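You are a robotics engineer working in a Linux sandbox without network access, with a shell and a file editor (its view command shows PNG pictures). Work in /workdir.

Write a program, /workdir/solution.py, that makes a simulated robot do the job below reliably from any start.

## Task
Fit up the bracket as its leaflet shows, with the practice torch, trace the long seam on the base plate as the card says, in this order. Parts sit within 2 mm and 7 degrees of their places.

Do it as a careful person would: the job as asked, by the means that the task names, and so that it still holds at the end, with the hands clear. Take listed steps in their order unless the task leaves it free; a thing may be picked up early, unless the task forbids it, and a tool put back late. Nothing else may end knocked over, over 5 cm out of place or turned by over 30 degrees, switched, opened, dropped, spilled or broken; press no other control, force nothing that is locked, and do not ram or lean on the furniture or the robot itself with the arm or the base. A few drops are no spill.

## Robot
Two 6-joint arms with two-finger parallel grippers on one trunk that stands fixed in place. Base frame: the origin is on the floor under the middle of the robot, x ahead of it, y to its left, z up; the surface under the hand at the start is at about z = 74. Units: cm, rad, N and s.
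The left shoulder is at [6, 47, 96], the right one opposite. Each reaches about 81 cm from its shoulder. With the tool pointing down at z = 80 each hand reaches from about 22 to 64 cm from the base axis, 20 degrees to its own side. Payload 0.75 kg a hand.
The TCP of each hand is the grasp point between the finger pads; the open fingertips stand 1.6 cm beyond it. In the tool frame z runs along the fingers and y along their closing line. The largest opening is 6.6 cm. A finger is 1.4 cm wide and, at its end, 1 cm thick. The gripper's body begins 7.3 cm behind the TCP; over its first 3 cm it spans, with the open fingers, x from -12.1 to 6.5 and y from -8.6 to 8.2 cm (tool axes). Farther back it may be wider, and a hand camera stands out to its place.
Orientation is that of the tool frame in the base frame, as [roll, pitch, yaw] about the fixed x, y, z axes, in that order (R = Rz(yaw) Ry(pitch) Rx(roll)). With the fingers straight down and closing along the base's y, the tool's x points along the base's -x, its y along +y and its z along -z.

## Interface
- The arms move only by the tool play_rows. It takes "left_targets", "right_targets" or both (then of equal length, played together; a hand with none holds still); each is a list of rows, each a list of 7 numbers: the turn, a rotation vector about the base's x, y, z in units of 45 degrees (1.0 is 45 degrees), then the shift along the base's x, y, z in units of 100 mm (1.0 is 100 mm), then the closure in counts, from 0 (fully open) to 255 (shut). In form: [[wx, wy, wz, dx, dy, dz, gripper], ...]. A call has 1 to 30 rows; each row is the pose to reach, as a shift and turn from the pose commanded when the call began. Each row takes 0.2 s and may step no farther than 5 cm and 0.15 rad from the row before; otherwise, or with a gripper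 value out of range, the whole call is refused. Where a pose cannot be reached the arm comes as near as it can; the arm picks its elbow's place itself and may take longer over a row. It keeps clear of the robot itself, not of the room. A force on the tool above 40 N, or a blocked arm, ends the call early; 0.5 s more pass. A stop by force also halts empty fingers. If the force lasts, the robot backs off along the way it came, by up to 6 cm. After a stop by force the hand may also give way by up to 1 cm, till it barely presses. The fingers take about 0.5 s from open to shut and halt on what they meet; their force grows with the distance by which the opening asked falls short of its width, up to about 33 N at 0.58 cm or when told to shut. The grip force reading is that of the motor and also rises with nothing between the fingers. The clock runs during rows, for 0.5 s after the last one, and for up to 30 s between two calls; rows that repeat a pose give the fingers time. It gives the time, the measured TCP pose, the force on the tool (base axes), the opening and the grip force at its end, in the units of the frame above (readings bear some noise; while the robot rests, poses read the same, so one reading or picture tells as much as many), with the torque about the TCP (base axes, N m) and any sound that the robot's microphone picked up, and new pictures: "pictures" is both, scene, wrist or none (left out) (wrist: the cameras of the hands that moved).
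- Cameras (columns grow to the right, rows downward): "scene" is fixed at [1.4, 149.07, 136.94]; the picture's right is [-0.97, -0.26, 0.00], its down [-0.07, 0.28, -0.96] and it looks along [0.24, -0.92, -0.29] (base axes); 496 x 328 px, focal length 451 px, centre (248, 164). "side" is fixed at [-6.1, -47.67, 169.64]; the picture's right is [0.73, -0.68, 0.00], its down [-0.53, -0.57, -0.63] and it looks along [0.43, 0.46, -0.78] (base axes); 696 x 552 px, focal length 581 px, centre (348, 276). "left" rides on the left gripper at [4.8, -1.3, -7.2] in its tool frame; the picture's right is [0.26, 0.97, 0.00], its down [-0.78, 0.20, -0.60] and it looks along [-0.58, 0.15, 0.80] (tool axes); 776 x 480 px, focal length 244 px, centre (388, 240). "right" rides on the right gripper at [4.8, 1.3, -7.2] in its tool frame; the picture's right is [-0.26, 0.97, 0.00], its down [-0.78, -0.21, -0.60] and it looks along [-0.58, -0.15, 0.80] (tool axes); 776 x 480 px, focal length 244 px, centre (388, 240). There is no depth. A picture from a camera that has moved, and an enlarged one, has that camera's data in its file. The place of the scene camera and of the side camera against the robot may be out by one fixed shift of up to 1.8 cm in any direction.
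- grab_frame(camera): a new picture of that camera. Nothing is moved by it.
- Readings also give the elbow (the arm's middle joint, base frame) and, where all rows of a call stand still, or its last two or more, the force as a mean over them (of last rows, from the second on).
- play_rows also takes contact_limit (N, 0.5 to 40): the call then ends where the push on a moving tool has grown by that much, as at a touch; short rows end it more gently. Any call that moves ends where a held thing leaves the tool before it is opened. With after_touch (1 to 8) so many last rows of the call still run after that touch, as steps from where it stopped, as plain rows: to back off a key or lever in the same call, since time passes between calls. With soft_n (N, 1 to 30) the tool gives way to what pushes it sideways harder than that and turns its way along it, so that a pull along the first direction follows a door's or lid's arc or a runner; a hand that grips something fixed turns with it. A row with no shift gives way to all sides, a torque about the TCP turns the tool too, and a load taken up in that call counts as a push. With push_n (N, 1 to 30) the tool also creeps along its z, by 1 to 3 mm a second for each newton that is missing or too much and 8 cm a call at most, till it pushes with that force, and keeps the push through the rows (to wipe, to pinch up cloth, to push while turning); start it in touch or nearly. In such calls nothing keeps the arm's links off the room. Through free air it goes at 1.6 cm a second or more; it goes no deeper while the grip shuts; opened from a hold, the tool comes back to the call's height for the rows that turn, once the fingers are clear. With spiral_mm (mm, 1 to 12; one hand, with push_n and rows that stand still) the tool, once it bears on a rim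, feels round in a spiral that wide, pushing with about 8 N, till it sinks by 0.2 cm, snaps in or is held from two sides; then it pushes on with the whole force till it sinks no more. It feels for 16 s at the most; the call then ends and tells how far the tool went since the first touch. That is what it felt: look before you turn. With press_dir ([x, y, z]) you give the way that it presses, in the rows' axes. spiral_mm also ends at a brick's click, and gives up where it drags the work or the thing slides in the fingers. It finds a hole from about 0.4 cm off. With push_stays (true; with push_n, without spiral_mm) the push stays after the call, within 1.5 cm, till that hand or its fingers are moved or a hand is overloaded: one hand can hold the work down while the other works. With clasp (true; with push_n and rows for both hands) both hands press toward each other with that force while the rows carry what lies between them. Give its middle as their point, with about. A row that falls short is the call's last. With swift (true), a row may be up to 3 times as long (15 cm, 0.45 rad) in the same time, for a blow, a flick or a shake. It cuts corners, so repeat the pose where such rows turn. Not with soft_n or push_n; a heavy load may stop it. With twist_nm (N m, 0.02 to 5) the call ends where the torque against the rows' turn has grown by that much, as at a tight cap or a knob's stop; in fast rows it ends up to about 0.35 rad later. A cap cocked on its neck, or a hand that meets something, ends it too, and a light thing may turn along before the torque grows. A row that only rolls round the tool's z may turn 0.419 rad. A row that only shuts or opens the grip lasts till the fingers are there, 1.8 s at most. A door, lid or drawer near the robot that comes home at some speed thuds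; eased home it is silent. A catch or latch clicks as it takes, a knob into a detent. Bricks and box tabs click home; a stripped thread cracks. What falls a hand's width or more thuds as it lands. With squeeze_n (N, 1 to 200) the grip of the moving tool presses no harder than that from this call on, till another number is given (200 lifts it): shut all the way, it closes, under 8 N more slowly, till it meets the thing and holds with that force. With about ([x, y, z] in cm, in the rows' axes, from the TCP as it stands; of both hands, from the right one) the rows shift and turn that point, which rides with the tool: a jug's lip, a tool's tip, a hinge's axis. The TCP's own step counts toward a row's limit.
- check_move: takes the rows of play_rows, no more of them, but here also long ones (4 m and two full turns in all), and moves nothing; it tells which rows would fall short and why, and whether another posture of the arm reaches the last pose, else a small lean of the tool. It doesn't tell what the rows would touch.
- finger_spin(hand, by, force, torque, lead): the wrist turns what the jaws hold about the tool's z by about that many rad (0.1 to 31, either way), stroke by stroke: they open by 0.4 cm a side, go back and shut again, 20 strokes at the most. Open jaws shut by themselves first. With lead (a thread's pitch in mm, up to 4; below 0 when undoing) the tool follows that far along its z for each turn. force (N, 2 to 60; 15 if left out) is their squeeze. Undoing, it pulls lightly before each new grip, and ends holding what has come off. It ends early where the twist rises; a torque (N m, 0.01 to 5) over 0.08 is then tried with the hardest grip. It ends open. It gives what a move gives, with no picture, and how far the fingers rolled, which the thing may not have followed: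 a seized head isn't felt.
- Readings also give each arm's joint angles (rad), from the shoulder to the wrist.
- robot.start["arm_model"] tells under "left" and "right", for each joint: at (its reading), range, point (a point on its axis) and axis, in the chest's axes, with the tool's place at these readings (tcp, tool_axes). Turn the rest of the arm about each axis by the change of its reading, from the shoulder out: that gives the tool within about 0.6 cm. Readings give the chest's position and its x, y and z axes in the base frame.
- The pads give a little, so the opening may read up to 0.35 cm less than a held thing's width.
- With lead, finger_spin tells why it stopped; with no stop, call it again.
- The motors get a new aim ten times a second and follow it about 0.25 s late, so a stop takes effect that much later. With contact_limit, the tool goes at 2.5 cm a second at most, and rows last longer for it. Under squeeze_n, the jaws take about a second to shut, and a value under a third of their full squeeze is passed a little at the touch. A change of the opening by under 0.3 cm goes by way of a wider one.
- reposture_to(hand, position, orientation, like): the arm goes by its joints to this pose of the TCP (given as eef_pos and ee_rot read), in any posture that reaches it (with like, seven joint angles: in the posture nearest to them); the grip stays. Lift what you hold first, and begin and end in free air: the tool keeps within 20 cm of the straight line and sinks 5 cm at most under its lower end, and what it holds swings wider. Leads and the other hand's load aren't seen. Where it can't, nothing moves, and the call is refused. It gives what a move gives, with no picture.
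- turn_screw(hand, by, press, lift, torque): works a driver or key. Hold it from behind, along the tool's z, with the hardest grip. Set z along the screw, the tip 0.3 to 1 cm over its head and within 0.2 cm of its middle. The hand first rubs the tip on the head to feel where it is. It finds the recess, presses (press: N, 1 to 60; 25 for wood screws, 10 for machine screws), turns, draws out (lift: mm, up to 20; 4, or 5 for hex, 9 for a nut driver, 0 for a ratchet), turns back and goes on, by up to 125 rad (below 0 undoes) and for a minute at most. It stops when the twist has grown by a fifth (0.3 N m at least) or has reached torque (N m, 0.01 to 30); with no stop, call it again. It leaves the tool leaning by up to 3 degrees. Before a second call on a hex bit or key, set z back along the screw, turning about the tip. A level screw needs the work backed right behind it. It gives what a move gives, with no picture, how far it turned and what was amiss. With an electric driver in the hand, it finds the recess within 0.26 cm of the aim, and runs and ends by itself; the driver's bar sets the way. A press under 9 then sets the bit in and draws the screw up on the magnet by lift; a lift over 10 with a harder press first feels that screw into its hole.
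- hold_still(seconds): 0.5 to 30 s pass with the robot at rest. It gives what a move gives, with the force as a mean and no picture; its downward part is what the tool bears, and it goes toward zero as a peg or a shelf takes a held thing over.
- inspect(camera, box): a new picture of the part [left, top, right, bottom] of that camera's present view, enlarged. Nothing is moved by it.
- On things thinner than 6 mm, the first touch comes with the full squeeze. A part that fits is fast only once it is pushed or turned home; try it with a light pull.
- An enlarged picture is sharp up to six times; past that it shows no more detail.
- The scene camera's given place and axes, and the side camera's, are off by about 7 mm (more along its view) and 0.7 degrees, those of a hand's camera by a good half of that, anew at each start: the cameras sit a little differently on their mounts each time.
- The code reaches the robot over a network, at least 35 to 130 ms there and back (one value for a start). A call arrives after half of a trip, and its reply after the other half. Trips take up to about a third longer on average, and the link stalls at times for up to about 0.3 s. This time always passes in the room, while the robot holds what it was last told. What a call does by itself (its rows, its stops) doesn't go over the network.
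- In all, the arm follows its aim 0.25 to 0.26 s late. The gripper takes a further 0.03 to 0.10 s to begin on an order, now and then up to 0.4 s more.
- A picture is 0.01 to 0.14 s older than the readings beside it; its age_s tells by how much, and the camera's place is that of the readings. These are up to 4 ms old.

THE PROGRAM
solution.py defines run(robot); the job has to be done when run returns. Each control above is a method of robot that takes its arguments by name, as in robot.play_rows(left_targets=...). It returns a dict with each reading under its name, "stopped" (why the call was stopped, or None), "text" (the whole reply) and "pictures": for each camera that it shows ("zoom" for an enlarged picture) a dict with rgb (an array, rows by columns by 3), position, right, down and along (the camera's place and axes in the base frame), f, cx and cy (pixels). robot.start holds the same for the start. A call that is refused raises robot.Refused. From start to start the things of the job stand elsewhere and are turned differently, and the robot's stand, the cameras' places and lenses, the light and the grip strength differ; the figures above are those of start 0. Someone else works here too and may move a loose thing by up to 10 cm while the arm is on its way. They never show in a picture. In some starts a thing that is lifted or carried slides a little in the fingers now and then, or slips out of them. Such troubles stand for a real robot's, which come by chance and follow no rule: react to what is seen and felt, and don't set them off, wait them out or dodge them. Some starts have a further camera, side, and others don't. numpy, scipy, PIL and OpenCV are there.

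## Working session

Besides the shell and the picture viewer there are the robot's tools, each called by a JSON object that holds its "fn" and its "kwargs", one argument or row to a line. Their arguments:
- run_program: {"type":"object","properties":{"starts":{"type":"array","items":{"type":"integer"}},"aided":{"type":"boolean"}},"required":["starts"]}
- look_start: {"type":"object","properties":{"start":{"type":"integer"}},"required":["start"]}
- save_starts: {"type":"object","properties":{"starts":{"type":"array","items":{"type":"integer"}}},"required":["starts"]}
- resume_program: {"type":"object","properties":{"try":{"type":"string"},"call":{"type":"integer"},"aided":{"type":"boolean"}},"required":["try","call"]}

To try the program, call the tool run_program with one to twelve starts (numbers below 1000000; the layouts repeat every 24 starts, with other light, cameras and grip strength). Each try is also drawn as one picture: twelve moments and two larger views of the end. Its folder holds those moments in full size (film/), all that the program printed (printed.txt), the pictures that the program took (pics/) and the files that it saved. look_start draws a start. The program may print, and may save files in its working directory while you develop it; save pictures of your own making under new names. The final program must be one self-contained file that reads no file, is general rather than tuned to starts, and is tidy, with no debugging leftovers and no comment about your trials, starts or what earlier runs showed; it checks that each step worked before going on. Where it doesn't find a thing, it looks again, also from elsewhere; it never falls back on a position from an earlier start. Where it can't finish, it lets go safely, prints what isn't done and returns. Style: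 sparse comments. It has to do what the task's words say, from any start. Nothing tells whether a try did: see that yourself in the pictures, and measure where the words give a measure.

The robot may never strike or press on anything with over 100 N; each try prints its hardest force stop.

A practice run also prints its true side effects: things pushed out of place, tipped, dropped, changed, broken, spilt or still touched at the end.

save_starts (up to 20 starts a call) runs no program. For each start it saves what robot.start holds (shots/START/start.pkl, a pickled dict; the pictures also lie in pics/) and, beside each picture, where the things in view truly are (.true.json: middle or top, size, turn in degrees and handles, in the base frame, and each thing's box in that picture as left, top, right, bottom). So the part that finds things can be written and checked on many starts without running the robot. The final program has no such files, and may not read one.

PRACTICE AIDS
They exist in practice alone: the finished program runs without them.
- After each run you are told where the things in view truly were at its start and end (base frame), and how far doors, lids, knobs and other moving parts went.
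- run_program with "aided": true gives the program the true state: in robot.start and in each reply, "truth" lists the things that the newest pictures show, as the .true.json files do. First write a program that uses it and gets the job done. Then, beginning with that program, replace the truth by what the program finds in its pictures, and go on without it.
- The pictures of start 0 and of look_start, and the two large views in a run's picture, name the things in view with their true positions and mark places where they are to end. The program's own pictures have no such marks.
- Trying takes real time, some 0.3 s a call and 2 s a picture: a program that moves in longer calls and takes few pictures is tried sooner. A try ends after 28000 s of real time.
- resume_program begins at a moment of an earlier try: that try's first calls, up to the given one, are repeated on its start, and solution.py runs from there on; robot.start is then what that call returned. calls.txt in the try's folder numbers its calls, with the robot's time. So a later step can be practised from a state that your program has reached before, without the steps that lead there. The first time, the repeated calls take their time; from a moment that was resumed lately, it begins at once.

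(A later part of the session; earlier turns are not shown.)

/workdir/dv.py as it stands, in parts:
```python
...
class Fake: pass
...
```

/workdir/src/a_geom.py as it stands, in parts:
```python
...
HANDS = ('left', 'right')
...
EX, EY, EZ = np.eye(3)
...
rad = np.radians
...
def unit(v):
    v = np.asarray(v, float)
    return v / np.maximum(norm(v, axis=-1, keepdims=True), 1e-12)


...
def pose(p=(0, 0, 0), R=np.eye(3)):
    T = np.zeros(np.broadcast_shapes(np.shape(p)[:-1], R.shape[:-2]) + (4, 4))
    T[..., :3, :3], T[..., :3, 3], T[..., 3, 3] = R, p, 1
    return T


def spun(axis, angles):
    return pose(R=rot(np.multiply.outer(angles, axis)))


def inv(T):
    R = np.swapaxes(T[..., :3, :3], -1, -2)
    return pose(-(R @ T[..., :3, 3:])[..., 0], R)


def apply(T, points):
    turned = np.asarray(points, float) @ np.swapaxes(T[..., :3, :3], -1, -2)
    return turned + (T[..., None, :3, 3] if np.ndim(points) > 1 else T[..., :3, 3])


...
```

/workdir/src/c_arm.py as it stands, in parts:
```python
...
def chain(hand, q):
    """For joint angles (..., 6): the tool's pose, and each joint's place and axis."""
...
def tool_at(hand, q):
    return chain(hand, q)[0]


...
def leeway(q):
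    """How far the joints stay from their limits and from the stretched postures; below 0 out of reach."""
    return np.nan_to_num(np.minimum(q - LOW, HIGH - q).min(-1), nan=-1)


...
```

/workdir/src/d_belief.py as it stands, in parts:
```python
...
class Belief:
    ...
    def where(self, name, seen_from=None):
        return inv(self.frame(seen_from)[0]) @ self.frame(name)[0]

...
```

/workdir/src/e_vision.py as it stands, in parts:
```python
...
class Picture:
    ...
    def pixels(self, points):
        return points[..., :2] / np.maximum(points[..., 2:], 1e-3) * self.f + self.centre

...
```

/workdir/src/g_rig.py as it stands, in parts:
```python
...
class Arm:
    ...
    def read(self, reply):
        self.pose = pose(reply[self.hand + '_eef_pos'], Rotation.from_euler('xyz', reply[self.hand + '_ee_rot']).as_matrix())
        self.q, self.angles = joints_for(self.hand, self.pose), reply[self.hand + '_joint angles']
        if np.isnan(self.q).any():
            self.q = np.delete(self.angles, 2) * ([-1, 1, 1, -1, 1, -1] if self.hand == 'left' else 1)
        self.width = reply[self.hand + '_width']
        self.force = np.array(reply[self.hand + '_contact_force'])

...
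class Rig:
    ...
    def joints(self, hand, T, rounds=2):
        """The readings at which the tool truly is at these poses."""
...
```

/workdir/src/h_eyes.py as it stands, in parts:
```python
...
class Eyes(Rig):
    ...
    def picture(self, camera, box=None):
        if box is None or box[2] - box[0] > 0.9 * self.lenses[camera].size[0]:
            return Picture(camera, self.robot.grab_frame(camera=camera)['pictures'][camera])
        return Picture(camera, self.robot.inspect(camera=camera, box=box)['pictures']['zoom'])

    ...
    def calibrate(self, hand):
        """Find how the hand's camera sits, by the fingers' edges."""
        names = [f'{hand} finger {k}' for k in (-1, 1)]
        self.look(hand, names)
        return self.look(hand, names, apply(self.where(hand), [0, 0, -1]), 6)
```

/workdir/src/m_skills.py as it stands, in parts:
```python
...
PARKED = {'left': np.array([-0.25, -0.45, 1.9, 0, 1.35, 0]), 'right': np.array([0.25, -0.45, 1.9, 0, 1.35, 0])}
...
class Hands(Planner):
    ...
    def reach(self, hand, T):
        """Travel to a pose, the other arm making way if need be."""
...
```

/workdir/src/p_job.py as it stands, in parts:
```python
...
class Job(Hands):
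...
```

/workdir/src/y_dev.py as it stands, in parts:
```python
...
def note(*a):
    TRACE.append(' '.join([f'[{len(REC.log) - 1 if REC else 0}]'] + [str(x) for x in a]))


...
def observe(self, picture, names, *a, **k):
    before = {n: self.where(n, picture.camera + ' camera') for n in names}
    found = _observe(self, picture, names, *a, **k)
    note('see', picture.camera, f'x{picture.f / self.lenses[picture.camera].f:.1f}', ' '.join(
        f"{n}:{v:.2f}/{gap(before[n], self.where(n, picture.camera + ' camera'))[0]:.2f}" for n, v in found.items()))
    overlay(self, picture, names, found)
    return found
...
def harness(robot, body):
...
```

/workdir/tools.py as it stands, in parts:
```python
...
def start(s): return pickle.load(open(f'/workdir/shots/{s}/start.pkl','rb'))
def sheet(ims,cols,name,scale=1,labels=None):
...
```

```bash
cd /workdir && cat src/y_dev.py; ls ex; cat ex/e2.py ex/e3.py ex/e4.py; cat mk.py; cat dv.py tools.py
```

```text
# ================================================================ DEV ONLY
import pickle, time, traceback, sys
np.set_printoptions(precision=2, suppress=True, linewidth=200)


class Recorder:
    def __init__(self, robot):
        self.robot, self.start, self.Refused, self.log = robot, robot.start, robot.Refused, [('start', {}, self.slim(robot.start))]
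        self.truth = robot.start.get('truth')
        self.last = robot.start

    def slim(self, r):
        r = dict(r)
        r['pictures'] = {k: {**v, 'rgb': cv2.imencode('.jpg', v['rgb'], [cv2.IMWRITE_JPEG_QUALITY, 97, cv2.IMWRITE_JPEG_SAMPLING_FACTOR, cv2.IMWRITE_JPEG_SAMPLING_FACTOR_444])[1]} for k, v in (r.get('pictures') or {}).items()}
        return r

    def __getattr__(self, name):
        def call(**kw):
            r = getattr(self.robot, name)(**kw)
            self.log.append((name, kw, self.slim(r)))
            if r.get('truth'): self.truth = r['truth']
            if 'clock' in r and 'left_eef_pos' in r: self.last = r
            for k in r.get('text', '').split('\n'):
                if any(w in k for w in ('click', 'thud', 'sound', 'hear', 'crack')): note('SOUND', k)
            if r.get('stopped'): note('STOP', r['stopped'][:150])
            return r
        return call


REC = None
TRACE = []
def note(*a):
    TRACE.append(' '.join([f'[{len(REC.log) - 1 if REC else 0}]'] + [str(x) for x in a]))


def overlay(rig, picture, names, found):
    im = picture.rgb.copy()
    im = (255 * (im / 255) ** 0.7).astype('u1')
    screens = rig.screens(picture.camera)
    for n in names:
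        shape = FINGERS[int(n.split()[-1])][0] if 'finger' in n else shape_of(n)
        T = rig.where(n, picture.camera + ' camera')
        m = edges_in_view(picture, shape, T, [b for k, b in screens if k != n], 400)
        col = (0, 255, 0) if found.get(n, 0) >= 0.5 else (255, 0, 255)
        for u in picture.pixels(apply(T, m[:, :3])): cv2.circle(im, tuple(int(round(a * 16)) for a in u), 12, col, -1, cv2.LINE_AA, 4)
    cv2.putText(im, f'{len(REC.log) - 1} {picture.camera} ' + ' '.join(f'{k}:{v:.2f}' for k, v in found.items()), (4, 16), 0, 0.5, (255, 255, 0), 1, cv2.LINE_AA)
    cv2.imwrite(f'o{len(REC.log) - 1:04d}_{picture.camera}.jpg', im[..., ::-1])


_observe = Eyes.observe
def observe(self, picture, names, *a, **k):
    before = {n: self.where(n, picture.camera + ' camera') for n in names}
    found = _observe(self, picture, names, *a, **k)
    note('see', picture.camera, f'x{picture.f / self.lenses[picture.camera].f:.1f}', ' '.join(
        f"{n}:{v:.2f}/{gap(before[n], self.where(n, picture.camera + ' camera'))[0]:.2f}" for n, v in found.items()))
    overlay(self, picture, names, found)
    return found
Eyes.observe = observe


def harness(robot, body):
    global REC
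    REC = Recorder(robot)
    t = time.process_time()
    try:
        body(REC)
    except Exception:
        note(traceback.format_exc()); print(traceback.format_exc()[-600:])
    note('cpu', round(time.process_time() - t))
    pickle.dump(REC.log, open('log.pkl', 'wb'))
    pickle.dump(STATES, open('states.pkl', 'wb'))
    open('trace.txt', 'w').write('\n'.join(TRACE) + '\n')


JIGS = [(51,-17),(55,-20),(53,-9),(46,-3),(51,-22),(53,-16),(51.5,-19.2),(52,-13),(50,-16),(57,-17),(51.9,-19),(49,-19),(54,-21),(51,-19),(57,-4),(50,-9),(57,-24),(47,-15),(56,6),(52,-13),(58,-21),(47,-18),(51.5,-19),(52,-20)]


def traced(cls, name, describe):
    inner = getattr(cls, name)
    def outer(self, *a, **k):
        t = time.process_time()
        result = inner(self, *a, **k)
        note(name, describe(self, result, *a, **k), f'({time.process_time() - t:.1f}s)' if time.process_time() - t > 1 else '')
        return result
    setattr(cls, name, outer)


def tilt_of(T): return round(np.degrees(np.arccos(-T[2, 2])))
traced(Planner, 'plan', lambda s, r, n, *a: f'{n} {r[1]:.1f} {r[0].action} {r[0].hand} w{r[0].grasp.width:.1f} c{r[0].grasp.cost:.1f} z{r[0].grasp.pose[:3, 2]} p{r[0].grasp.pose[:3, 3]}')
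traced(Rig, 'travel', lambda s, r, h, q: f'{h} {s.where(h)[:3, 3]} tilt {tilt_of(s.where(h))} q{q}')
traced(Rig, 'settle', lambda s, r, h, *a, **k: f'{h} left {r:.3f}')
traced(Rig, 'grip', lambda s, r, h, o, **k: f'{h} {o:.1f} -> {r} F{s.arms[h].force}')
traced(Rig, 'slide', lambda s, r, h, T, *a, **k: f'{h} miss {s.where(h)[:3, 3] - T[:3, 3]} F{s.arms[h].force} ')
traced(Hands, 'watch', lambda s, r, h, p, *a: f"{h} dist {norm(s.where(h + ' camera')[:3, 3] - p.mean(0)):.0f}")


_play = Rig.play
def play(self, hand, path, *a, **k):
    q, b = self.arms[hand].q, self.arms[hand].bias
    r = _play(self, hand, path, *a, **k)
    if 0: note('  play', hand, 'want', ((path[-1] - q) * 1e3).round(1), 'got', ((self.arms[hand].q - q) * 1e3).round(1), 'bias', (b * 1e3).round(1))
    return r
Rig.play = play
def resumed(robot, run, call):
    import glob
    d = glob.glob(f'/workdir/runs/{run}*')[0]; L = pickle.load(open(d + '/log.pkl', 'rb')); S = pickle.load(open(d + '/states.pkl', 'rb'))
    robot.start = dict(L[0][2]); robot.start['pictures'] = {k: {**v, 'rgb': cv2.imdecode(v['rgb'], 1)} for k, v in robot.start['pictures'].items()}
    robot.log[:] = L[:call + 1]
    r = Job(robot); s = S[call]
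    r.belief.__dict__.update(s['belief']); r.belief.P = r.belief.P.astype(float); r.things = s['things']
    for h in HANDS: r.arms[h].__dict__.update(s['arms'][h])
    r.__dict__.update(s.get('rest', {}))
    return r


STATES = {}
_take = Rig.take_readings
def snapshot(rig):
    import copy
    STATES[len(REC.log) - 1] = copy.deepcopy(dict(belief={**rig.belief.__dict__, 'P': rig.belief.P.astype('f4')}, arms={h: a.__dict__ for h, a in rig.arms.items()}, things=rig.things, rest={k: v for k, v in rig.__dict__.items() if k not in ('robot', 'belief', 'arms', 'where', 'lenses', 'things', 'rng')}))
def snapped(cls, name):
    inner = getattr(cls, name)
    def outer(self, *a, **k):
        snapshot(self)
        return inner(self, *a, **k)
    setattr(cls, name, outer)
snapped(Planner, 'plan'); snapped(Rig, 'route'); snapped(Eyes, 'observe')
e1.py
e1b.py
e2.py
e3.py
e4.py
def setup(robot,jig):
    r=Job(robot);b=r.belief
    T=robot.start['truth'];t={x['name']:x for x in T}
    w=t['web plate'];B=pose(np.r_[w['centre'][:2],74],rot(EZ*rad(w['yaw'])))@pose([0,-12,0])
    b.put('board',None,B,[1e-4,1e-4,.02],[.2,.2,1e-3]);b.put('jig',None,pose([*jig,74],rot(EZ*rad(-90))),[1e-4,1e-4,.08],[1,1,1e-3])
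    for n in ON_BOARD: b.put(n,'board',ON_BOARD[n],0.01,0.05)
    r.things=['jig','board',*ON_BOARD]
    for h in HANDS: r.park(h)
    for h in HANDS: r.calibrate(h)
    for h,p,R in (('left',[30,20,98],tool(-20,10)),('right',[32,-25,98],tool(20,10))):
        r.reach(h,pose(p,R));r.look(h,r.things)
    r.look('side',r.things,r.where('jig')[:3,3]+[-3,12,0],45)
    L=[]
    for e in REC.log: L+=e[2].get('truth') or []
    pins={tuple(np.round(x['centre'][:2],0)):x for x in L if x['name']=='red lock pin'}
    for k,p in enumerate(sorted(pins.values(),key=lambda p:-p['centre'][1])):
        b.put(f'pin {k}',None,pose(p['centre'])@pose([0,0,-0.2]),0.005,[0.1,0.1,0.03]);r.things.append(f'pin {k}')
    p=[x for x in L if x['name']=='practice torch'][0]
    R=rot(EZ*rad(p['yaw']))@rot(EX*rad(p['tilt']))
    b.put('torch',None,pose(p['handles'][0],R),0.02,0.2);r.things.append('torch')
    for h,p,R in (('left',[36,10,92],tool(-10,0)),('right',[42,-18,92],tool(0,-5)),('right',[36,-30,92],tool(60,15))):
        r.reach(h,pose(p,R));r.look(h,r.things)
    note('jig',r.where('jig')[:3,3],'board',r.where('board')[:3,3],B[:3,3])
    return r
DOWN=np.diag([-1.,1,-1])
def tool(yaw=0,pitch=0,roll=0): return rot(EZ*rad(yaw))@rot(-EY*rad(pitch))@rot(EX*rad(roll))@DOWN
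def body(robot):
    r=setup(robot,JIGS[22])
    r.seat('base',SEATS['base'])
    for k in (1,0): r.seat(f'pin {k}',PIN_SEATS[k])
    for n in ('web','gusset','end'): r.seat(n,SEATS[n])
def run(robot): harness(robot,body)
def body(robot):
    r=resumed(robot,'021',328)
    home=r.where('torch')
    r.trace()
    r.put_down('torch',home[None])
    for h in HANDS: r.park(h)
def run(robot): harness(robot,body)
import sys,glob
src=''.join(open(f).read() for f in sorted(glob.glob('/workdir/src/[a-w]_*.py')))
if len(sys.argv)>1: src+=open('/workdir/src/y_dev.py').read()+''.join('\n'+open(f).read() for f in sys.argv[1:])
compile(src,'solution.py','exec');open('/workdir/solution.py','w').write(src);print(src.count('\n'),'lines')
import glob,os
from tools import *
np.set_printoptions(precision=2,suppress=True,linewidth=170)
def source(upto='z'): return ''.join(open(f).read() for f in sorted(glob.glob('/workdir/src/[a-w]_*.py')) if os.path.basename(f)[0]<=upto)
for _f in sorted(glob.glob('/workdir/src/[a-w]_*.py')): exec(compile(open(_f).read(),_f,'exec'))
def draw(picture,items,blockers=[],im=None):
    im=picture.rgb.copy() if im is None else im
    for shape,T,col in items:
        m=edges_in_view(picture,shape,T,[b for b in blockers if b[1] is not T],1500)
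        for u in picture.pixels(apply(T,m[:,:3])): cv2.circle(im,tuple(int(round(a*16)) for a in u),10,col,-1,cv2.LINE_AA,4)
    return im
def readT(r,h): return pose(r[h+'_eef_pos'],Rotation.from_euler('xyz',r[h+'_ee_rot']).as_matrix())
def readq(r,h): return joints_for(h,readT(r,h))
class Fake: pass
def restore(run,call,cls=None):
    d=glob.glob(f'/workdir/runs/{run}*')[0];L=pickle.load(open(d+'/log.pkl','rb'));S=pickle.load(open(d+'/states.pkl','rb'))
    f=Fake();f.start=dict(L[0][2]);f.start['pictures']={k:{**v,'rgb':cv2.imdecode(v['rgb'],1)} for k,v in f.start['pictures'].items()}
    r=(cls or globals().get('Job') or Hands)(f);s=S[max(k for k in S if k<=call)]
    r.belief.__dict__.update(s['belief']);r.belief.P=r.belief.P.astype(float);r.things=s['things']
    for h in HANDS: r.arms[h].__dict__.update(s['arms'][h])
    r.log=L
    return r
def logged_picture(r,call):
    n,kw,rep=r.log[call];v=list(rep['pictures'].values())[0]
    return Picture(kw['camera'],{**v,'rgb':cv2.imdecode(v['rgb'],1)})
import json,pickle,glob,numpy as np,cv2
def truth(s):
    T={}
    out=[]
    for f in sorted(glob.glob(f'/workdir/shots/{s}/pics/*.true.json')):
        for t in json.load(open(f))['things']:
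            key=(t['name'],tuple(t['centre']))
            if key not in T:
                T[key]=t; out.append(t)
    return out
def start(s): return pickle.load(open(f'/workdir/shots/{s}/start.pkl','rb'))
def sheet(ims,cols,name,scale=1,labels=None):
    h=max(i.shape[0] for i in ims);w=max(i.shape[1] for i in ims)
    rows=(len(ims)+cols-1)//cols
    S=np.zeros((rows*h,cols*w,3),np.uint8)
    for k,i in enumerate(ims):
        i=np.ascontiguousarray(i)
        if labels: cv2.putText(i,str(labels[k]),(5,25),0,0.8,(255,255,0),2)
        S[k//cols*h:k//cols*h+i.shape[0],k%cols*w:k%cols*w+i.shape[1]]=i
    if scale!=1: S=cv2.resize(S,None,fx=scale,fy=scale,interpolation=cv2.INTER_AREA if scale<1 else cv2.INTER_CUBIC)
    cv2.imwrite(name,S[...,::-1])
```

```bash
cd /workdir && cat /tmp/l.py; python3 /tmp/l.py | head -150; cat ed.py ov.py; ls runs; ls shots/0 shots/0/pics
```

```text
import sys;sys.path.insert(0,'/workdir')
from tools import *
ab={'base plate':'B','web plate':'W','small gusset':'G','end plate':'E','red lock pin':'p','practice torch':'T','cream parts board':'bd','torch run card':'card'}
for s in range(24):
    o=[]
    for t in truth(s):
        n=ab.get(t['name'],t['name'][:9])
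        if n in('G','E','W'):continue
        c=t['centre']
        if n=='T':c=t['handles'][0]
        o.append(f"{n}({c[0]:.0f},{c[1]:.0f},{c[2]:.1f} y{t.get('yaw',999):.0f}"+(f" t{t['tilt']}" if t.get('tilt') else '')+')')
    print(s,' '.join(o))
0 B(40,-9,74.9 y-60 t4) p(28,26,77.4 y150) p(62,22,76.2 y34) T(49,-34,76.7 y-48 t99) bd(42,16,75.7 y-88) card(69,-33,87.3 y-98)
1 B(42,4,76.7 y-86) p(47,-12,76.2 y-128) p(44,-36,76.2 y137) T(39,-31,75.5 y-81 t90) card(71,-44,87.3 y-106) bd(52,5,75.7 y-86)
2 B(33,23,76.7 y-90) p(49,7,74.9 y0 t90) p(59,-11,76.2 y36) T(45,-13,78.0 y72 t10) bd(42,23,75.7 y-90) leaflet(78,13,87.3 y-91)
3 B(36,23,76.7 y-81) p(56,15,77.4 y-164) p(27,-1,76.2 y-39) T(45,-35,75.5 y-165 t90) card(69,-27,87.3 y-73) teal mail(34,-53,74.1 y999) teal mail(34,-56,74.1 y999)
4 B(32,2,76.7 y-82) p(51,-19,77.2 y140) p(42,-25,76.2 y131) T(42,-40,77.2 y-88 t13) bd(42,4,75.7 y-82) leaflet(73,-3,87.3 y-89) card(71,-53,87.3 y-90)
5 B(37,-12,74.8 y-137 t3) p(52,29,76.2 y76) p(55,-19,77.2 y72) T(36,-27,75.6 y121 t94) bd(45,14,75.7 y-92)
6 B(37,12,76.7 y-99) p(52,-0,77.4 y81) p(39,-11,76.2 y-171) T(37,-23,77.2 y138 t13) bd(46,11,75.7 y-99)
7 B(33,17,76.7 y-96) p(64,15,76.2 y-144) p(55,26,77.4 y143) T(38,-8,77.2 y147 t13) bd(42,16,75.7 y-96)
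8 B(34,13,76.7 y-93) p(42,-3,76.2 y116) p(30,-19,76.2 y47) T(52,-22,78.0 y-130 t10) bd(44,12,75.7 y-93)
9 B(41,13,76.7 y-89) p(47,23,77.4 y-65) p(31,1,76.2 y-108) T(61,-30,75.5 y-91 t90) bd(50,13,75.7 y-89)
10 B(34,10,76.7 y-93) p(52,26,76.2 y-128) p(36,-10,76.2 y58) T(33,-32,77.2 y-41 t13) bd(43,10,75.7 y-93)
11 B(38,11,76.7 y-95) p(48,-1,77.6 y-26 t4) p(53,18,77.4 y-170) T(44,-33,77.2 y-112 t13) bd(48,10,75.7 y-95) leaflet(76,3,87.3 y-85)
12 B(31,9,76.7 y-90) p(48,3,77.4 y5) p(34,-26,76.2 y60) T(56,-20,78.0 y-152 t10) bd(41,9,75.7 y-90)
13 B(36,-13,74.3 y-79) p(28,2,77.4 y180) p(61,17,76.2 y123) T(43,-23,77.4 y178 t14) card(77,-39,87.3 y-108)
14 B(40,4,74.8 y23 t3) p(58,17,76.1 y-175 t90) p(37,15,77.4 y136) T(47,-38,77.2 y-76 t13)
15 B(34,-3,74.3 y54) p(64,20,76.2 y-114) p(56,6,75.2 y114 t67) T(46,-32,77.2 y169 t13) card(68,-30,87.3 y-113)
16 B(40,7,76.7 y-88) p(42,-8,76.2 y-79) p(30,1,76.2 y-142) T(51,-28,77.3 y-122 t13) bd(49,7,75.7 y-88) card(77,-44,87.3 y-89)
17 B(29,16,76.7 y-90) p(52,2,75.3 y163 t64) p(37,29,76.2 y-9) T(40,-29,75.5 y-113 t90) bd(39,16,75.7 y-90) leaflet(65,7,87.3 y-93)
18 B(46,35,76.7 y-94) p(64,31,77.4 y-93) p(43,17,76.2 y-46) T(35,-9,77.2 y-34 t13)
19 B(39,-17,74.9 y-176 t3) p(66,15,74.9 y-83 t90) p(31,-24,76.2 y176) T(37,-50,75.5 y143 t90) card(75,-42,87.3 y-84) teal mail(39,-63,74.1 y999) teal mail(39,-66,74.1 y999)
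20 B(37,6,76.7 y-96) p(60,-6,76.1 y84 t90) p(66,5,76.2 y161) T(51,-27,77.0 y109 t96) bd(47,6,75.7 y-96)
21 B(36,9,76.7 y-88) p(39,-10,76.2 y163) p(42,2,77.4 y18) T(49,-20,77.3 y63 t90) bd(45,9,75.7 y-88)
22 B(32,12,76.7 y-96) p(48,4,77.4 y18) p(62,18,76.2 y-176) T(39,-18,77.2 y152 t13) bd(42,11,75.7 y-96) card(71,-41,87.3 y-90)
23 B(32,13,76.7 y-95) p(60,5,76.2 y-180) p(40,26,76.2 y-38 t180) T(38,-51,77.2 y-15 t13) card(73,-47,87.3 y-89) teal mail(39,-68,74.1 y999) teal mail(39,-72,74.1 y999)
def sub(p,*pairs):
    p=p if '/' in p else __import__('glob').glob('/workdir/src/'+p+'_*.py')[0]
    s=open(p).read()
    for a,b in pairs:
        assert a in s,(p,a)
        s=s.replace(a,b)
    open(p,'w').write(s)
def between_marks(p,a,b,new):
    p=p if '/' in p else __import__('glob').glob('/workdir/src/'+p+'_*.py')[0]
    s=open(p).read();i=s.index(a);j=s.index(b,i) if b else len(s)
    open(p,'w').write(s[:i]+new+s[j:])
import sys,glob
from tools import *
d=glob.glob(f'/workdir/runs/{sys.argv[1]}*')[0];lo,hi=int(sys.argv[2]),int(sys.argv[3])
fs=[f for f in sorted(glob.glob(d+'/o*.jpg')) if lo<=int(f.split('/')[-1][1:5])<=hi and (len(sys.argv)<6 or sys.argv[5] in f)]
ims=[cv2.imread(f)[...,::-1] for f in fs][:20]
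cols=min(len(ims),2 if len(ims)<=4 else 3 if len(ims)<=9 else 4)
sheet(ims,cols,'/tmp/a.png',float(sys.argv[4]) if len(sys.argv)>4 else min(1,1800/776/cols));print(len(fs))
003_start6
004_start4
005_start4
006_start22
007_start3
008_start10
008_start22
009_start10
009_start22
010_start4
011_start4
012_start22
013_start22
014_start22
015_start22
016_start22
016_start46
016_start70
017_start22
018_start22
019_start22
020_start22
021_start22
022_start22
023_start22
shots/0:
pics
start.pkl

shots/0/pics:
000_left.json
000_left.png
000_left.true.json
000_right.json
000_right.png
000_right.true.json
000_scene.json
000_scene.png
000_scene.true.json
000_side.json
000_side.png
000_side.true.json
```

View /workdir/start0/pics/000_side.png

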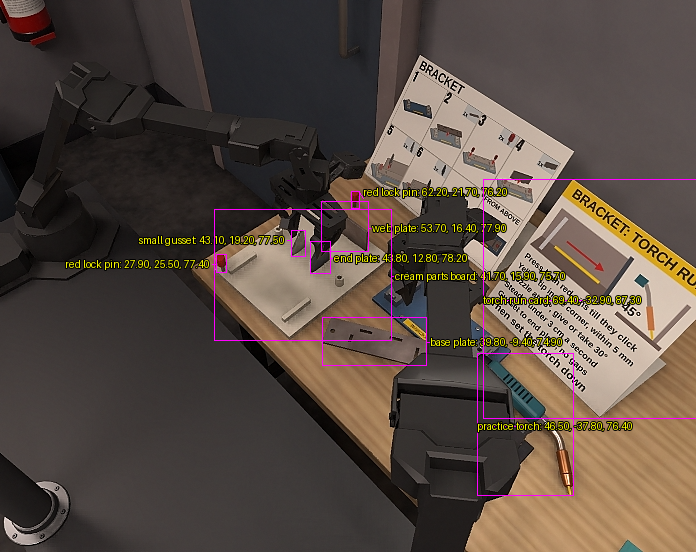

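```bash
cd /workdir && python3 -c "
from tools import *
for k in (0,1):
    ims=[start(s)['pictures']['side']['rgb'] for s in range(12*k,12*k+12)]
    sheet(ims,4,f'/tmp/s{k}.png',0.7,list(range(12*k,12*k+12)))
"
```

```text
(no output)
```

View /tmp/s0.png

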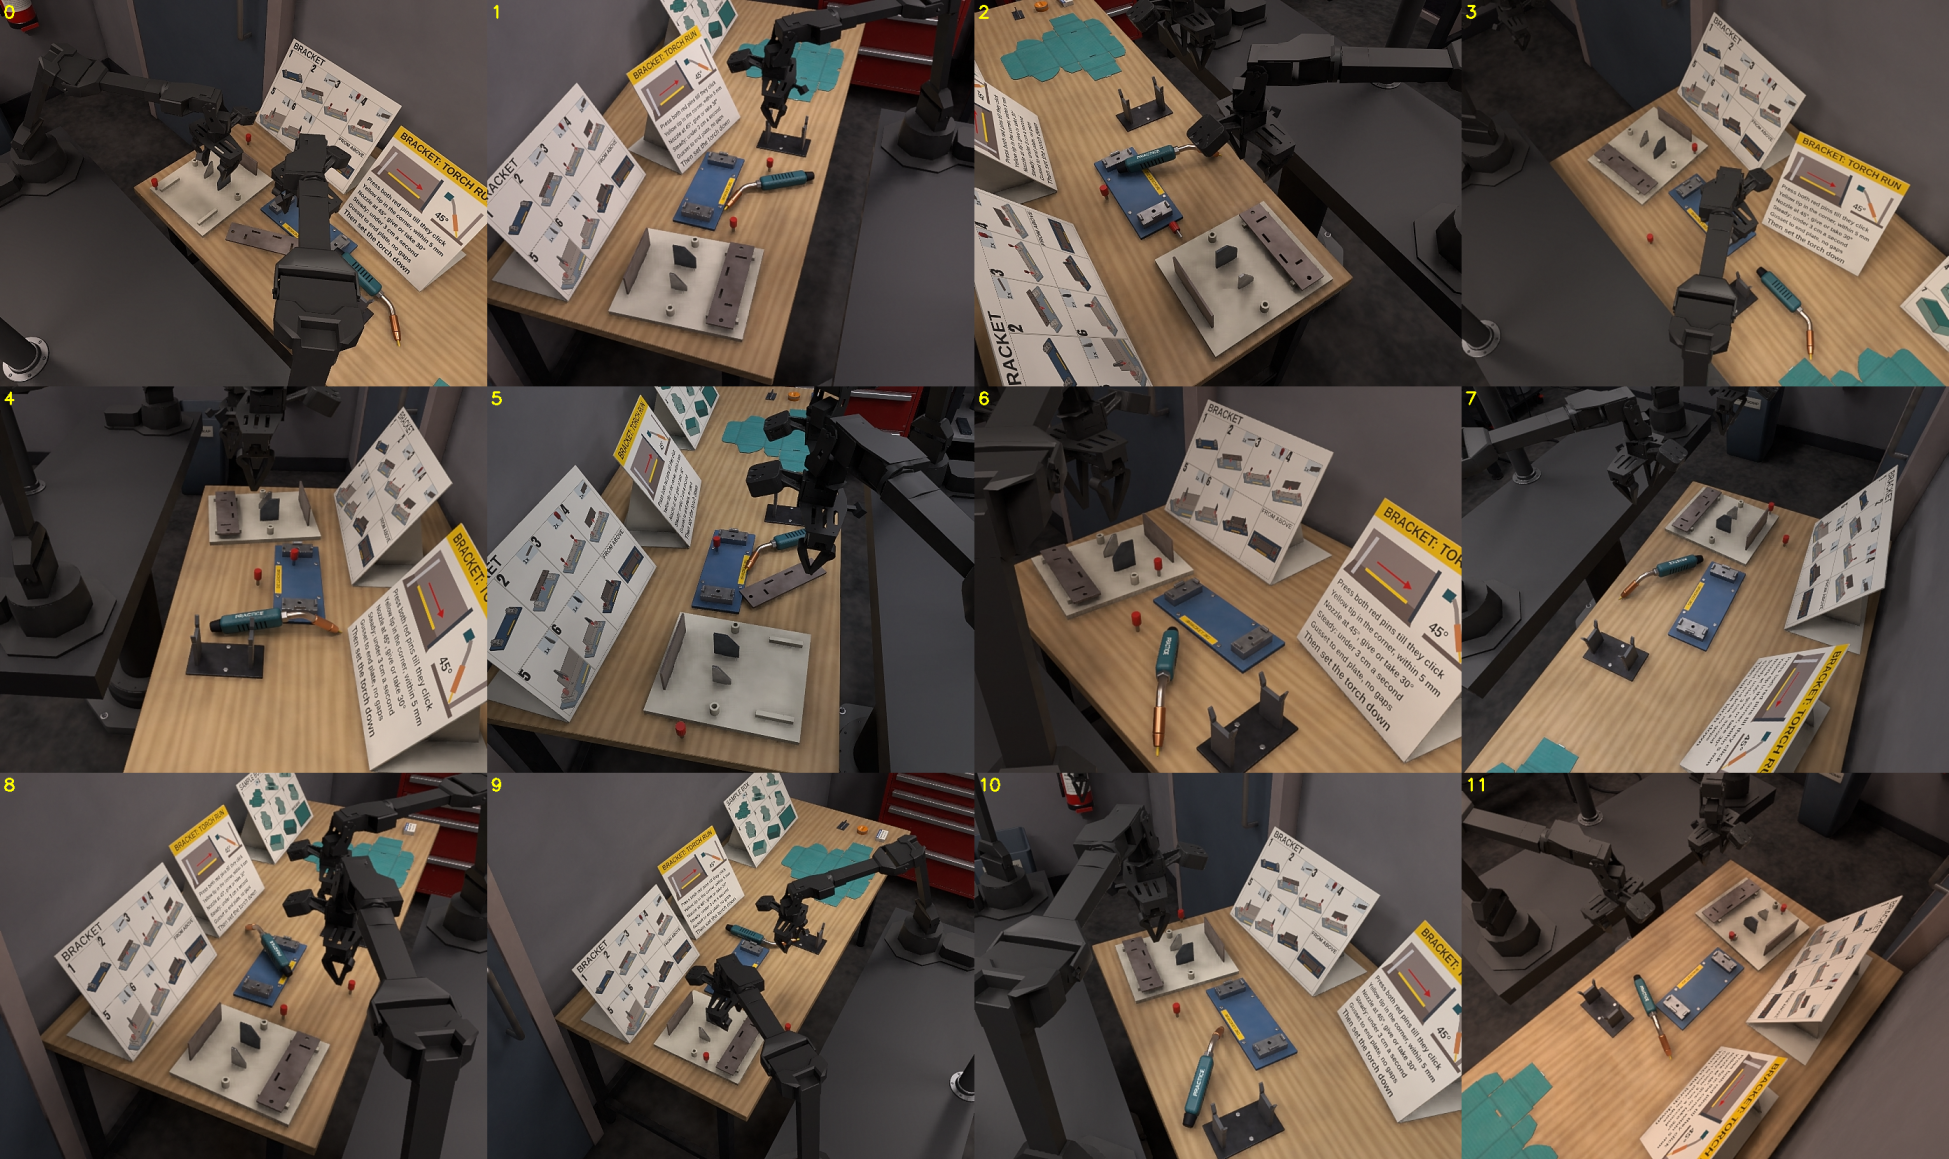

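View /tmp/s1.png

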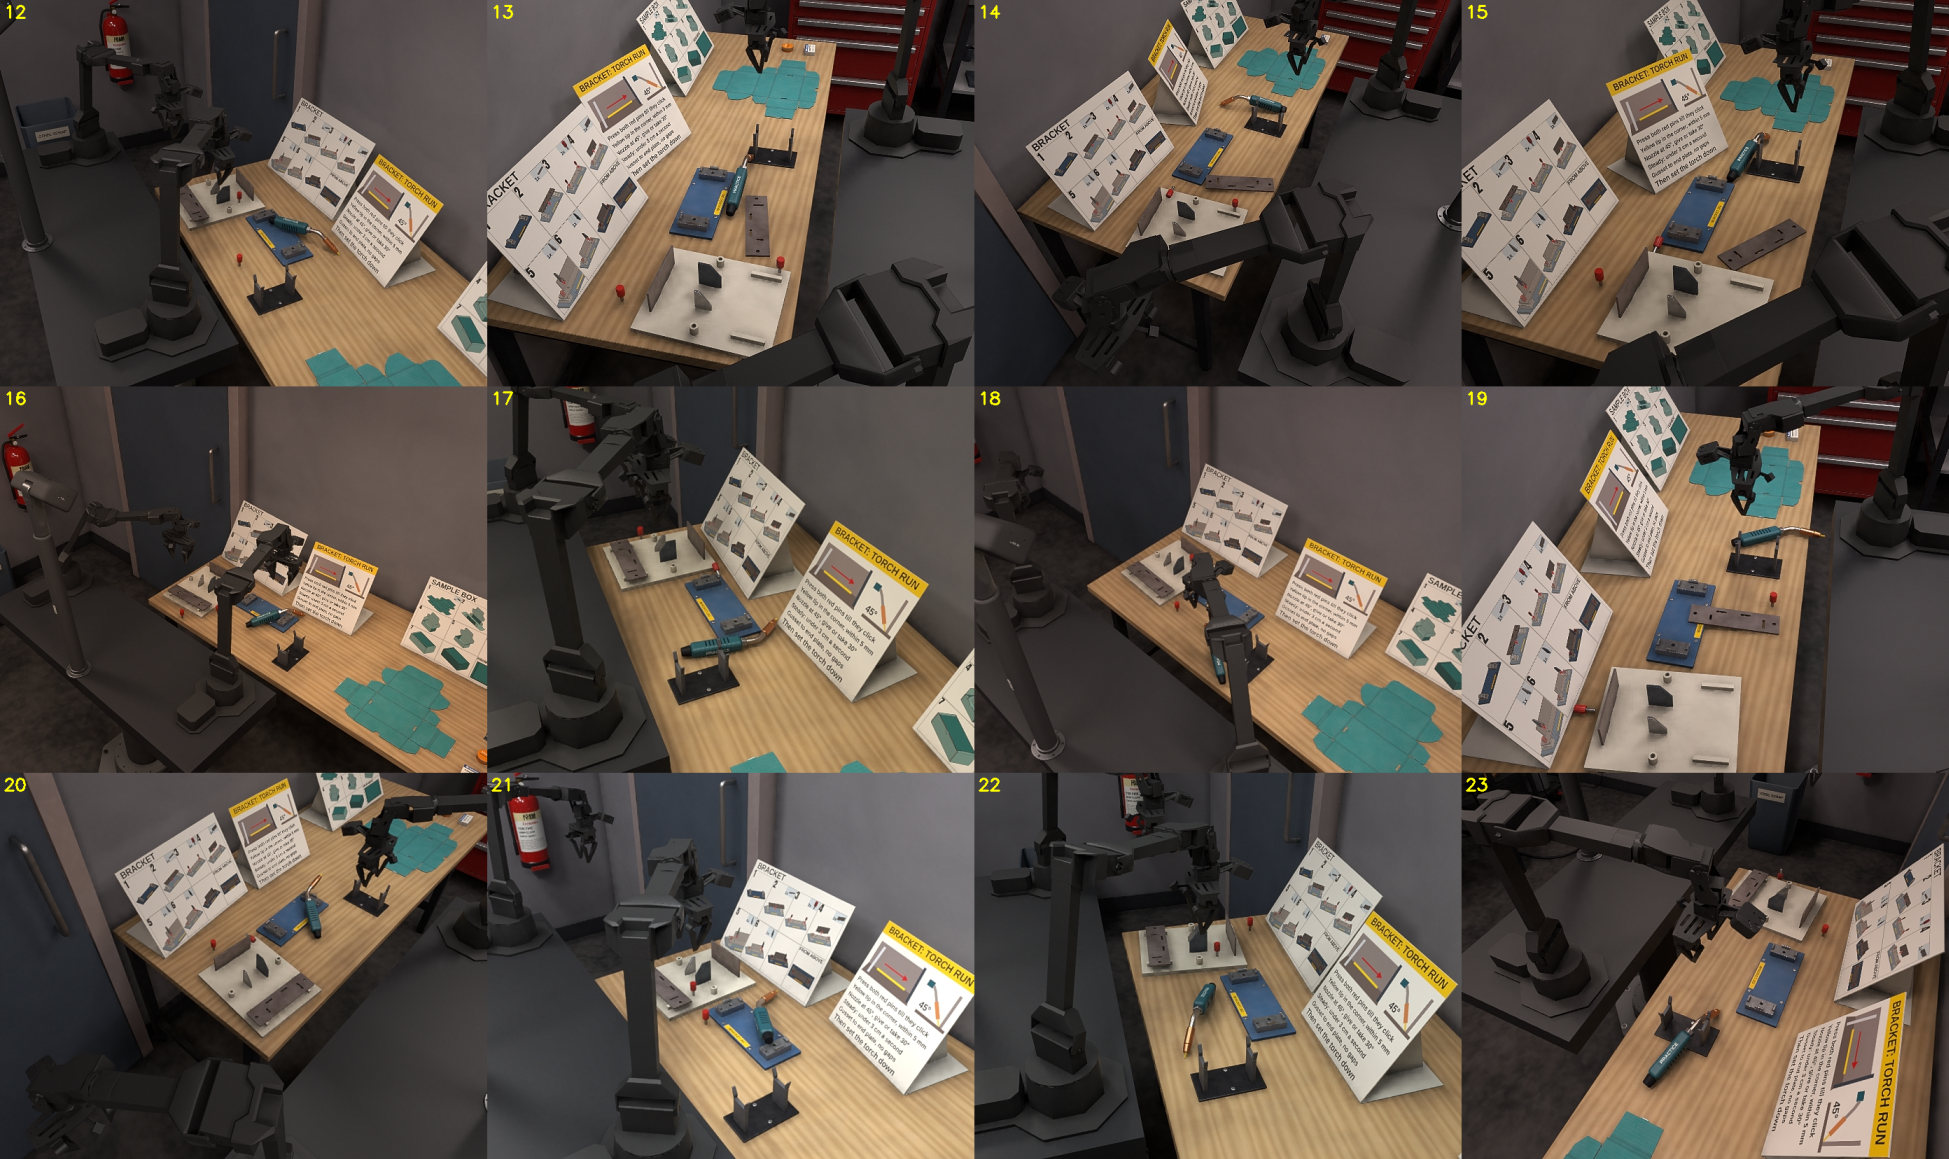

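```bash
cd /workdir && python3 -c "
from tools import *
sheet([start(s)['pictures'][c]['rgb'] for s in (0,22) for c in ('left','right')],2,'/tmp/a.png')
from dv import *
for h in HANDS: print(tool_at(h,PARKED[h]))
for s in range(24): print(s,start(s)['left_eef_pos'],start(s)['right_eef_pos'])
"
```

```text
[[ -0.91   0.25   0.32  33.89]
 [  0.23   0.97  -0.08  39.88]
 [ -0.33   0.    -0.94 110.39]
 [  0.     0.     0.     1.  ]]
[[ -0.91  -0.25   0.32  33.89]
 [ -0.23   0.97   0.08 -39.88]
 [ -0.33   0.    -0.94 110.39]
 [  0.     0.     0.     1.  ]]
0 [35.01, 4.89, 96.17] [36.65, -20.11, 100.3]
1 [37.39, 65.33, 103.31] [40.68, -25.12, 101.82]
2 [37.94, 17.58, 100.0] [33.31, -12.1, 103.22]
3 [32.83, 71.12, 94.95] [36.51, -20.45, 100.48]
4 [35.4, 0.02, 96.13] [42.68, -38.76, 109.11]
5 [33.97, 10.07, 104.32] [32.45, -14.16, 101.48]
6 [27.95, 7.88, 106.45] [30.43, -18.04, 107.4]
7 [39.77, 24.38, 103.11] [33.6, -11.31, 104.31]
8 [27.18, 10.21, 107.22] [37.31, -18.86, 100.98]
9 [39.17, 21.75, 101.55] [39.12, -14.7, 96.26]
10 [35.48, 68.25, 102.56] [31.44, -16.33, 108.17]
11 [35.2, 3.95, 99.12] [33.91, -28.37, 99.48]
12 [27.15, 10.19, 106.26] [32.11, -14.9, 101.72]
13 [37.66, 64.31, 95.0] [40.7, -37.11, 107.03]
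14 [34.77, 68.96, 98.5] [31.25, -16.68, 108.16]
15 [35.15, 68.34, 95.11] [32.28, -14.58, 105.58]
16 [35.09, 5.09, 101.8] [42.81, -41.24, 109.23]
17 [33.16, 12.35, 100.3] [29.9, -19.0, 108.77]
18 [23.8, 78.24, 100.12] [35.09, -4.12, 96.08]
19 [38.73, 62.23, 94.61] [40.52, -32.03, 99.17]
20 [37.43, 64.71, 94.86] [36.23, -29.94, 99.71]
21 [36.53, 66.31, 97.2] [31.25, -16.71, 105.51]
22 [32.8, 13.48, 105.99] [37.78, -17.9, 99.19]
23 [38.76, 62.2, 94.6] [39.5, -37.7, 101.51]
```

View /tmp/a.png

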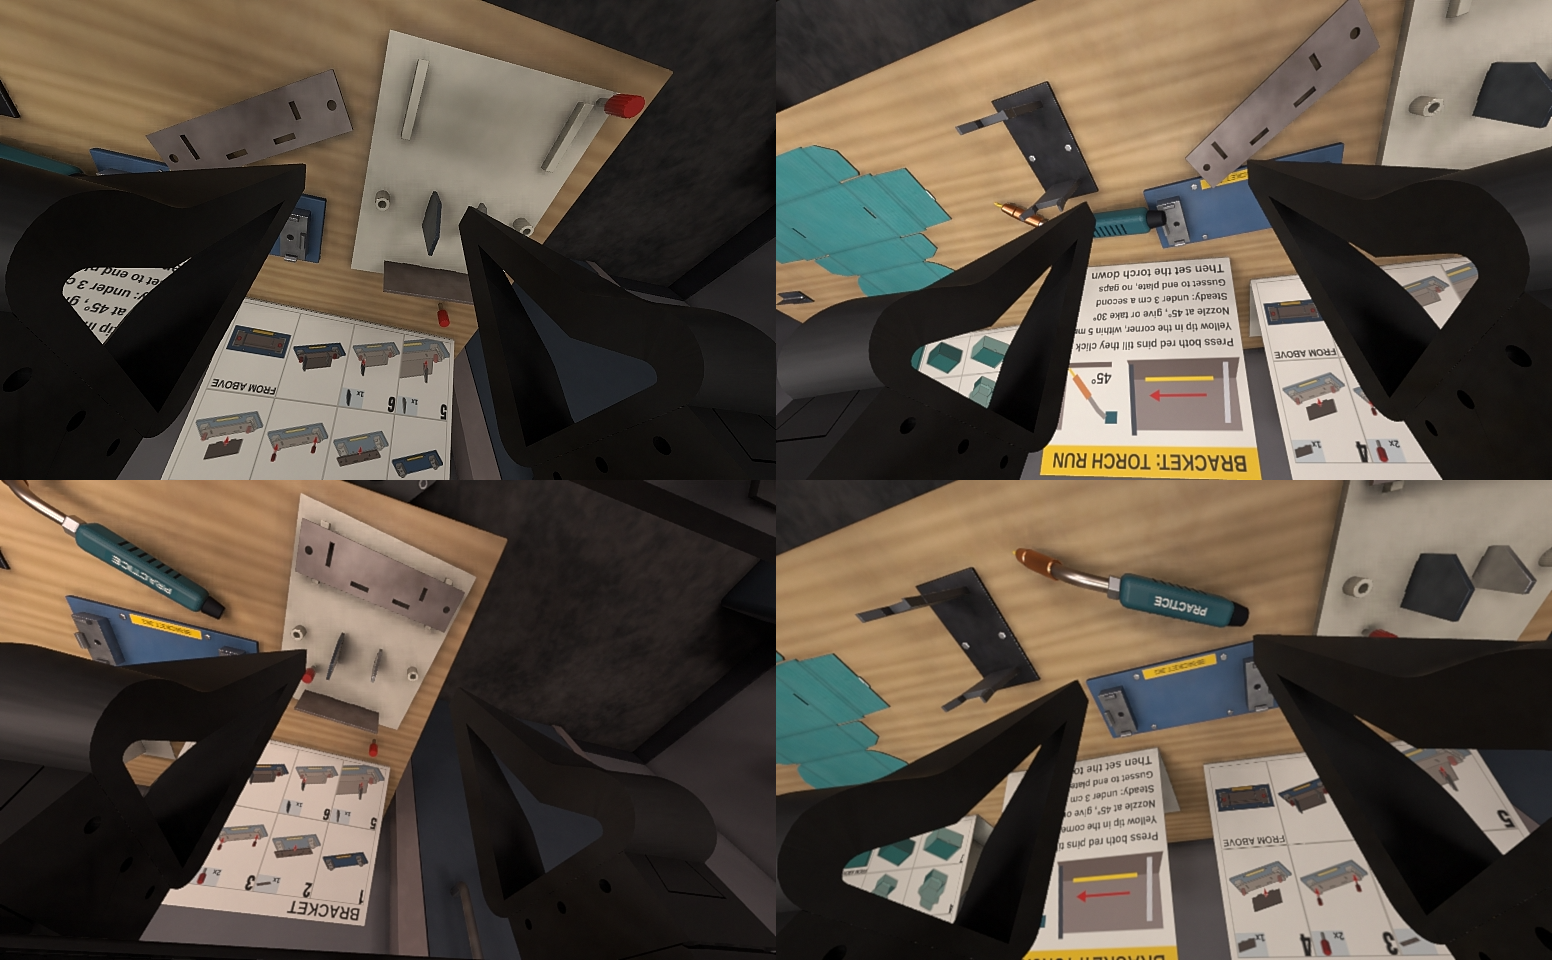

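```bash
cd /workdir && cat > ex/e5.py <<'EOF'
LOOKOUTS = [{'left': ([20, 16, 116], [66, 4, 78]), 'right': ([20, -22, 116], [66, -26, 78])},
            {'left': ([20, 16, 116], [44, 8, 74]), 'right': ([20, -22, 116], [43, -22, 74])},
            {'left': ([42, 34, 116], [50, 6, 74]), 'right': ([40, -44, 116], [48, -20, 74])},
            {'left': ([36, 2, 114], [52, 14, 74]), 'right': ([20, -52, 110], [38, -42, 74])}]
def lookout(r,hand,eye,target):
    along=unit(np.subtract(target,eye)); right=unit(np.cross(EZ,along))
    camera=pose(eye,np.stack([right,np.cross(along,right),along],1))@spun(EX,rad(-27))
    return camera@r.where(hand,hand+' camera')
def body(robot):
    r=Job(robot)
    for k,views in enumerate(LOOKOUTS):
        for h in HANDS:
            r.reach(h,lookout(r,h,*views[h]))
            if k==0: r.calibrate(h)
        for c in HANDS+(('side','scene') if k==1 else ()):
            r.observe(r.picture(c),[])
            note('view',k,c)
def run(robot): harness(robot,body)
EOF
python3 - <<'EOF'
from dv import *
exec(open('ex/e5.py').read())
f=Fake();f.start=start(22);r=Job(f)
for v in LOOKOUTS:
    for h in HANDS:
        T=lookout(r,h,*v[h]);q=r.joints(h,T);C=T@r.where(h+' camera',h)
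        print(h,T[:3,3],T[:3,2],q,leeway(q),r.lenses[h].pixels(apply(inv(C),v[h][1])),chain(h,q)[1][2])
EOF
```

```text
left [ 28.33  13.78 113.85] [ 0.64 -0.17 -0.75] [-1.26 -0.15  1.65  0.63  1.27 -0.83] 0.7361235284525189 [387.5  115.18] [  6.42  45.66 126.55]
right [ 28.52 -22.77 113.81] [ 0.65 -0.06 -0.76] [ 1.21 -0.29  1.78 -0.69  1.46  1.05] 0.6919906303327283 [387.5  115.18] [  5.01 -49.64 126.45]
left [ 26.95  13.63 110.99] [ 0.35 -0.12 -0.93] [-1.15 -0.06  1.52  0.27  1.43 -0.57] 0.7243801357283524 [387.5  115.18] [  7.75  43.12 126.29]
right [ 27.12 -22.03 110.79] [ 0.33 -0.   -0.95] [ 1.04 -0.23  1.69 -0.29  1.5   0.78] 0.6454366402217864 [387.5  115.18] [  5.54 -47.79 126.57]
left [ 44.05  26.63 111.47] [ 0.12 -0.41 -0.91] [-0.33  0.07  1.37 -0.36  1.45  1.22] 0.6970649300293612 [387.5  115.18] [ 13.6   44.4  125.51]
right [ 42.35 -37.05 111.09] [ 0.12  0.35 -0.93] [ 0.09 -0.05  1.51  0.34  1.53 -1.41] 0.6184694659831766 [387.5  115.18] [ 10.34 -46.61 126.27]
left [ 41.57   6.12 108.43] [ 0.23  0.17 -0.96] [-0.96   nan   nan   nan   nan   nan] -1.0 [387.5  115.18] [nan nan nan]
right [ 26.32 -48.52 104.92] [ 0.3   0.17 -0.94] [-0.33 -0.7   2.24  0.26  1.37 -1.12] 0.49618120010864686 [387.5  115.18] [ -8.09 -42.22 122.72]
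```

```bash
cd /workdir && sed -i "s/(\[36, 2, 114\], \[52, 14, 74\])/([32, 8, 110], [54, 4, 74])/; s/(\[20, -52, 110\], \[38, -42, 74\])/([24, -50, 112], [40, -40, 74])/" ex/e5.py && python3 - <<'EOF'
from dv import *
exec(open('ex/e5.py').read())
f=Fake();f.start=start(22);r=Job(f)
for v in LOOKOUTS[3:]:
    for h in HANDS:
        T=lookout(r,h,*v[h]);q=r.joints(h,T);C=T@r.where(h+' camera',h)
        print(h,T[:3,3],T[:3,2],q,leeway(q))
EOF
python3 mk.py ex/e5.py
```

```text
left [ 39.28   6.63 105.09] [ 0.37 -0.07 -0.93] [-0.99  0.39  1.11  0.28  1.37 -0.57] 0.6931254979530701
right [ 29.87 -46.36 106.51] [ 0.25  0.15 -0.96] [-0.13 -0.56  2.09  0.19  1.38 -0.96] 0.6414963109449068
1815 lines
```

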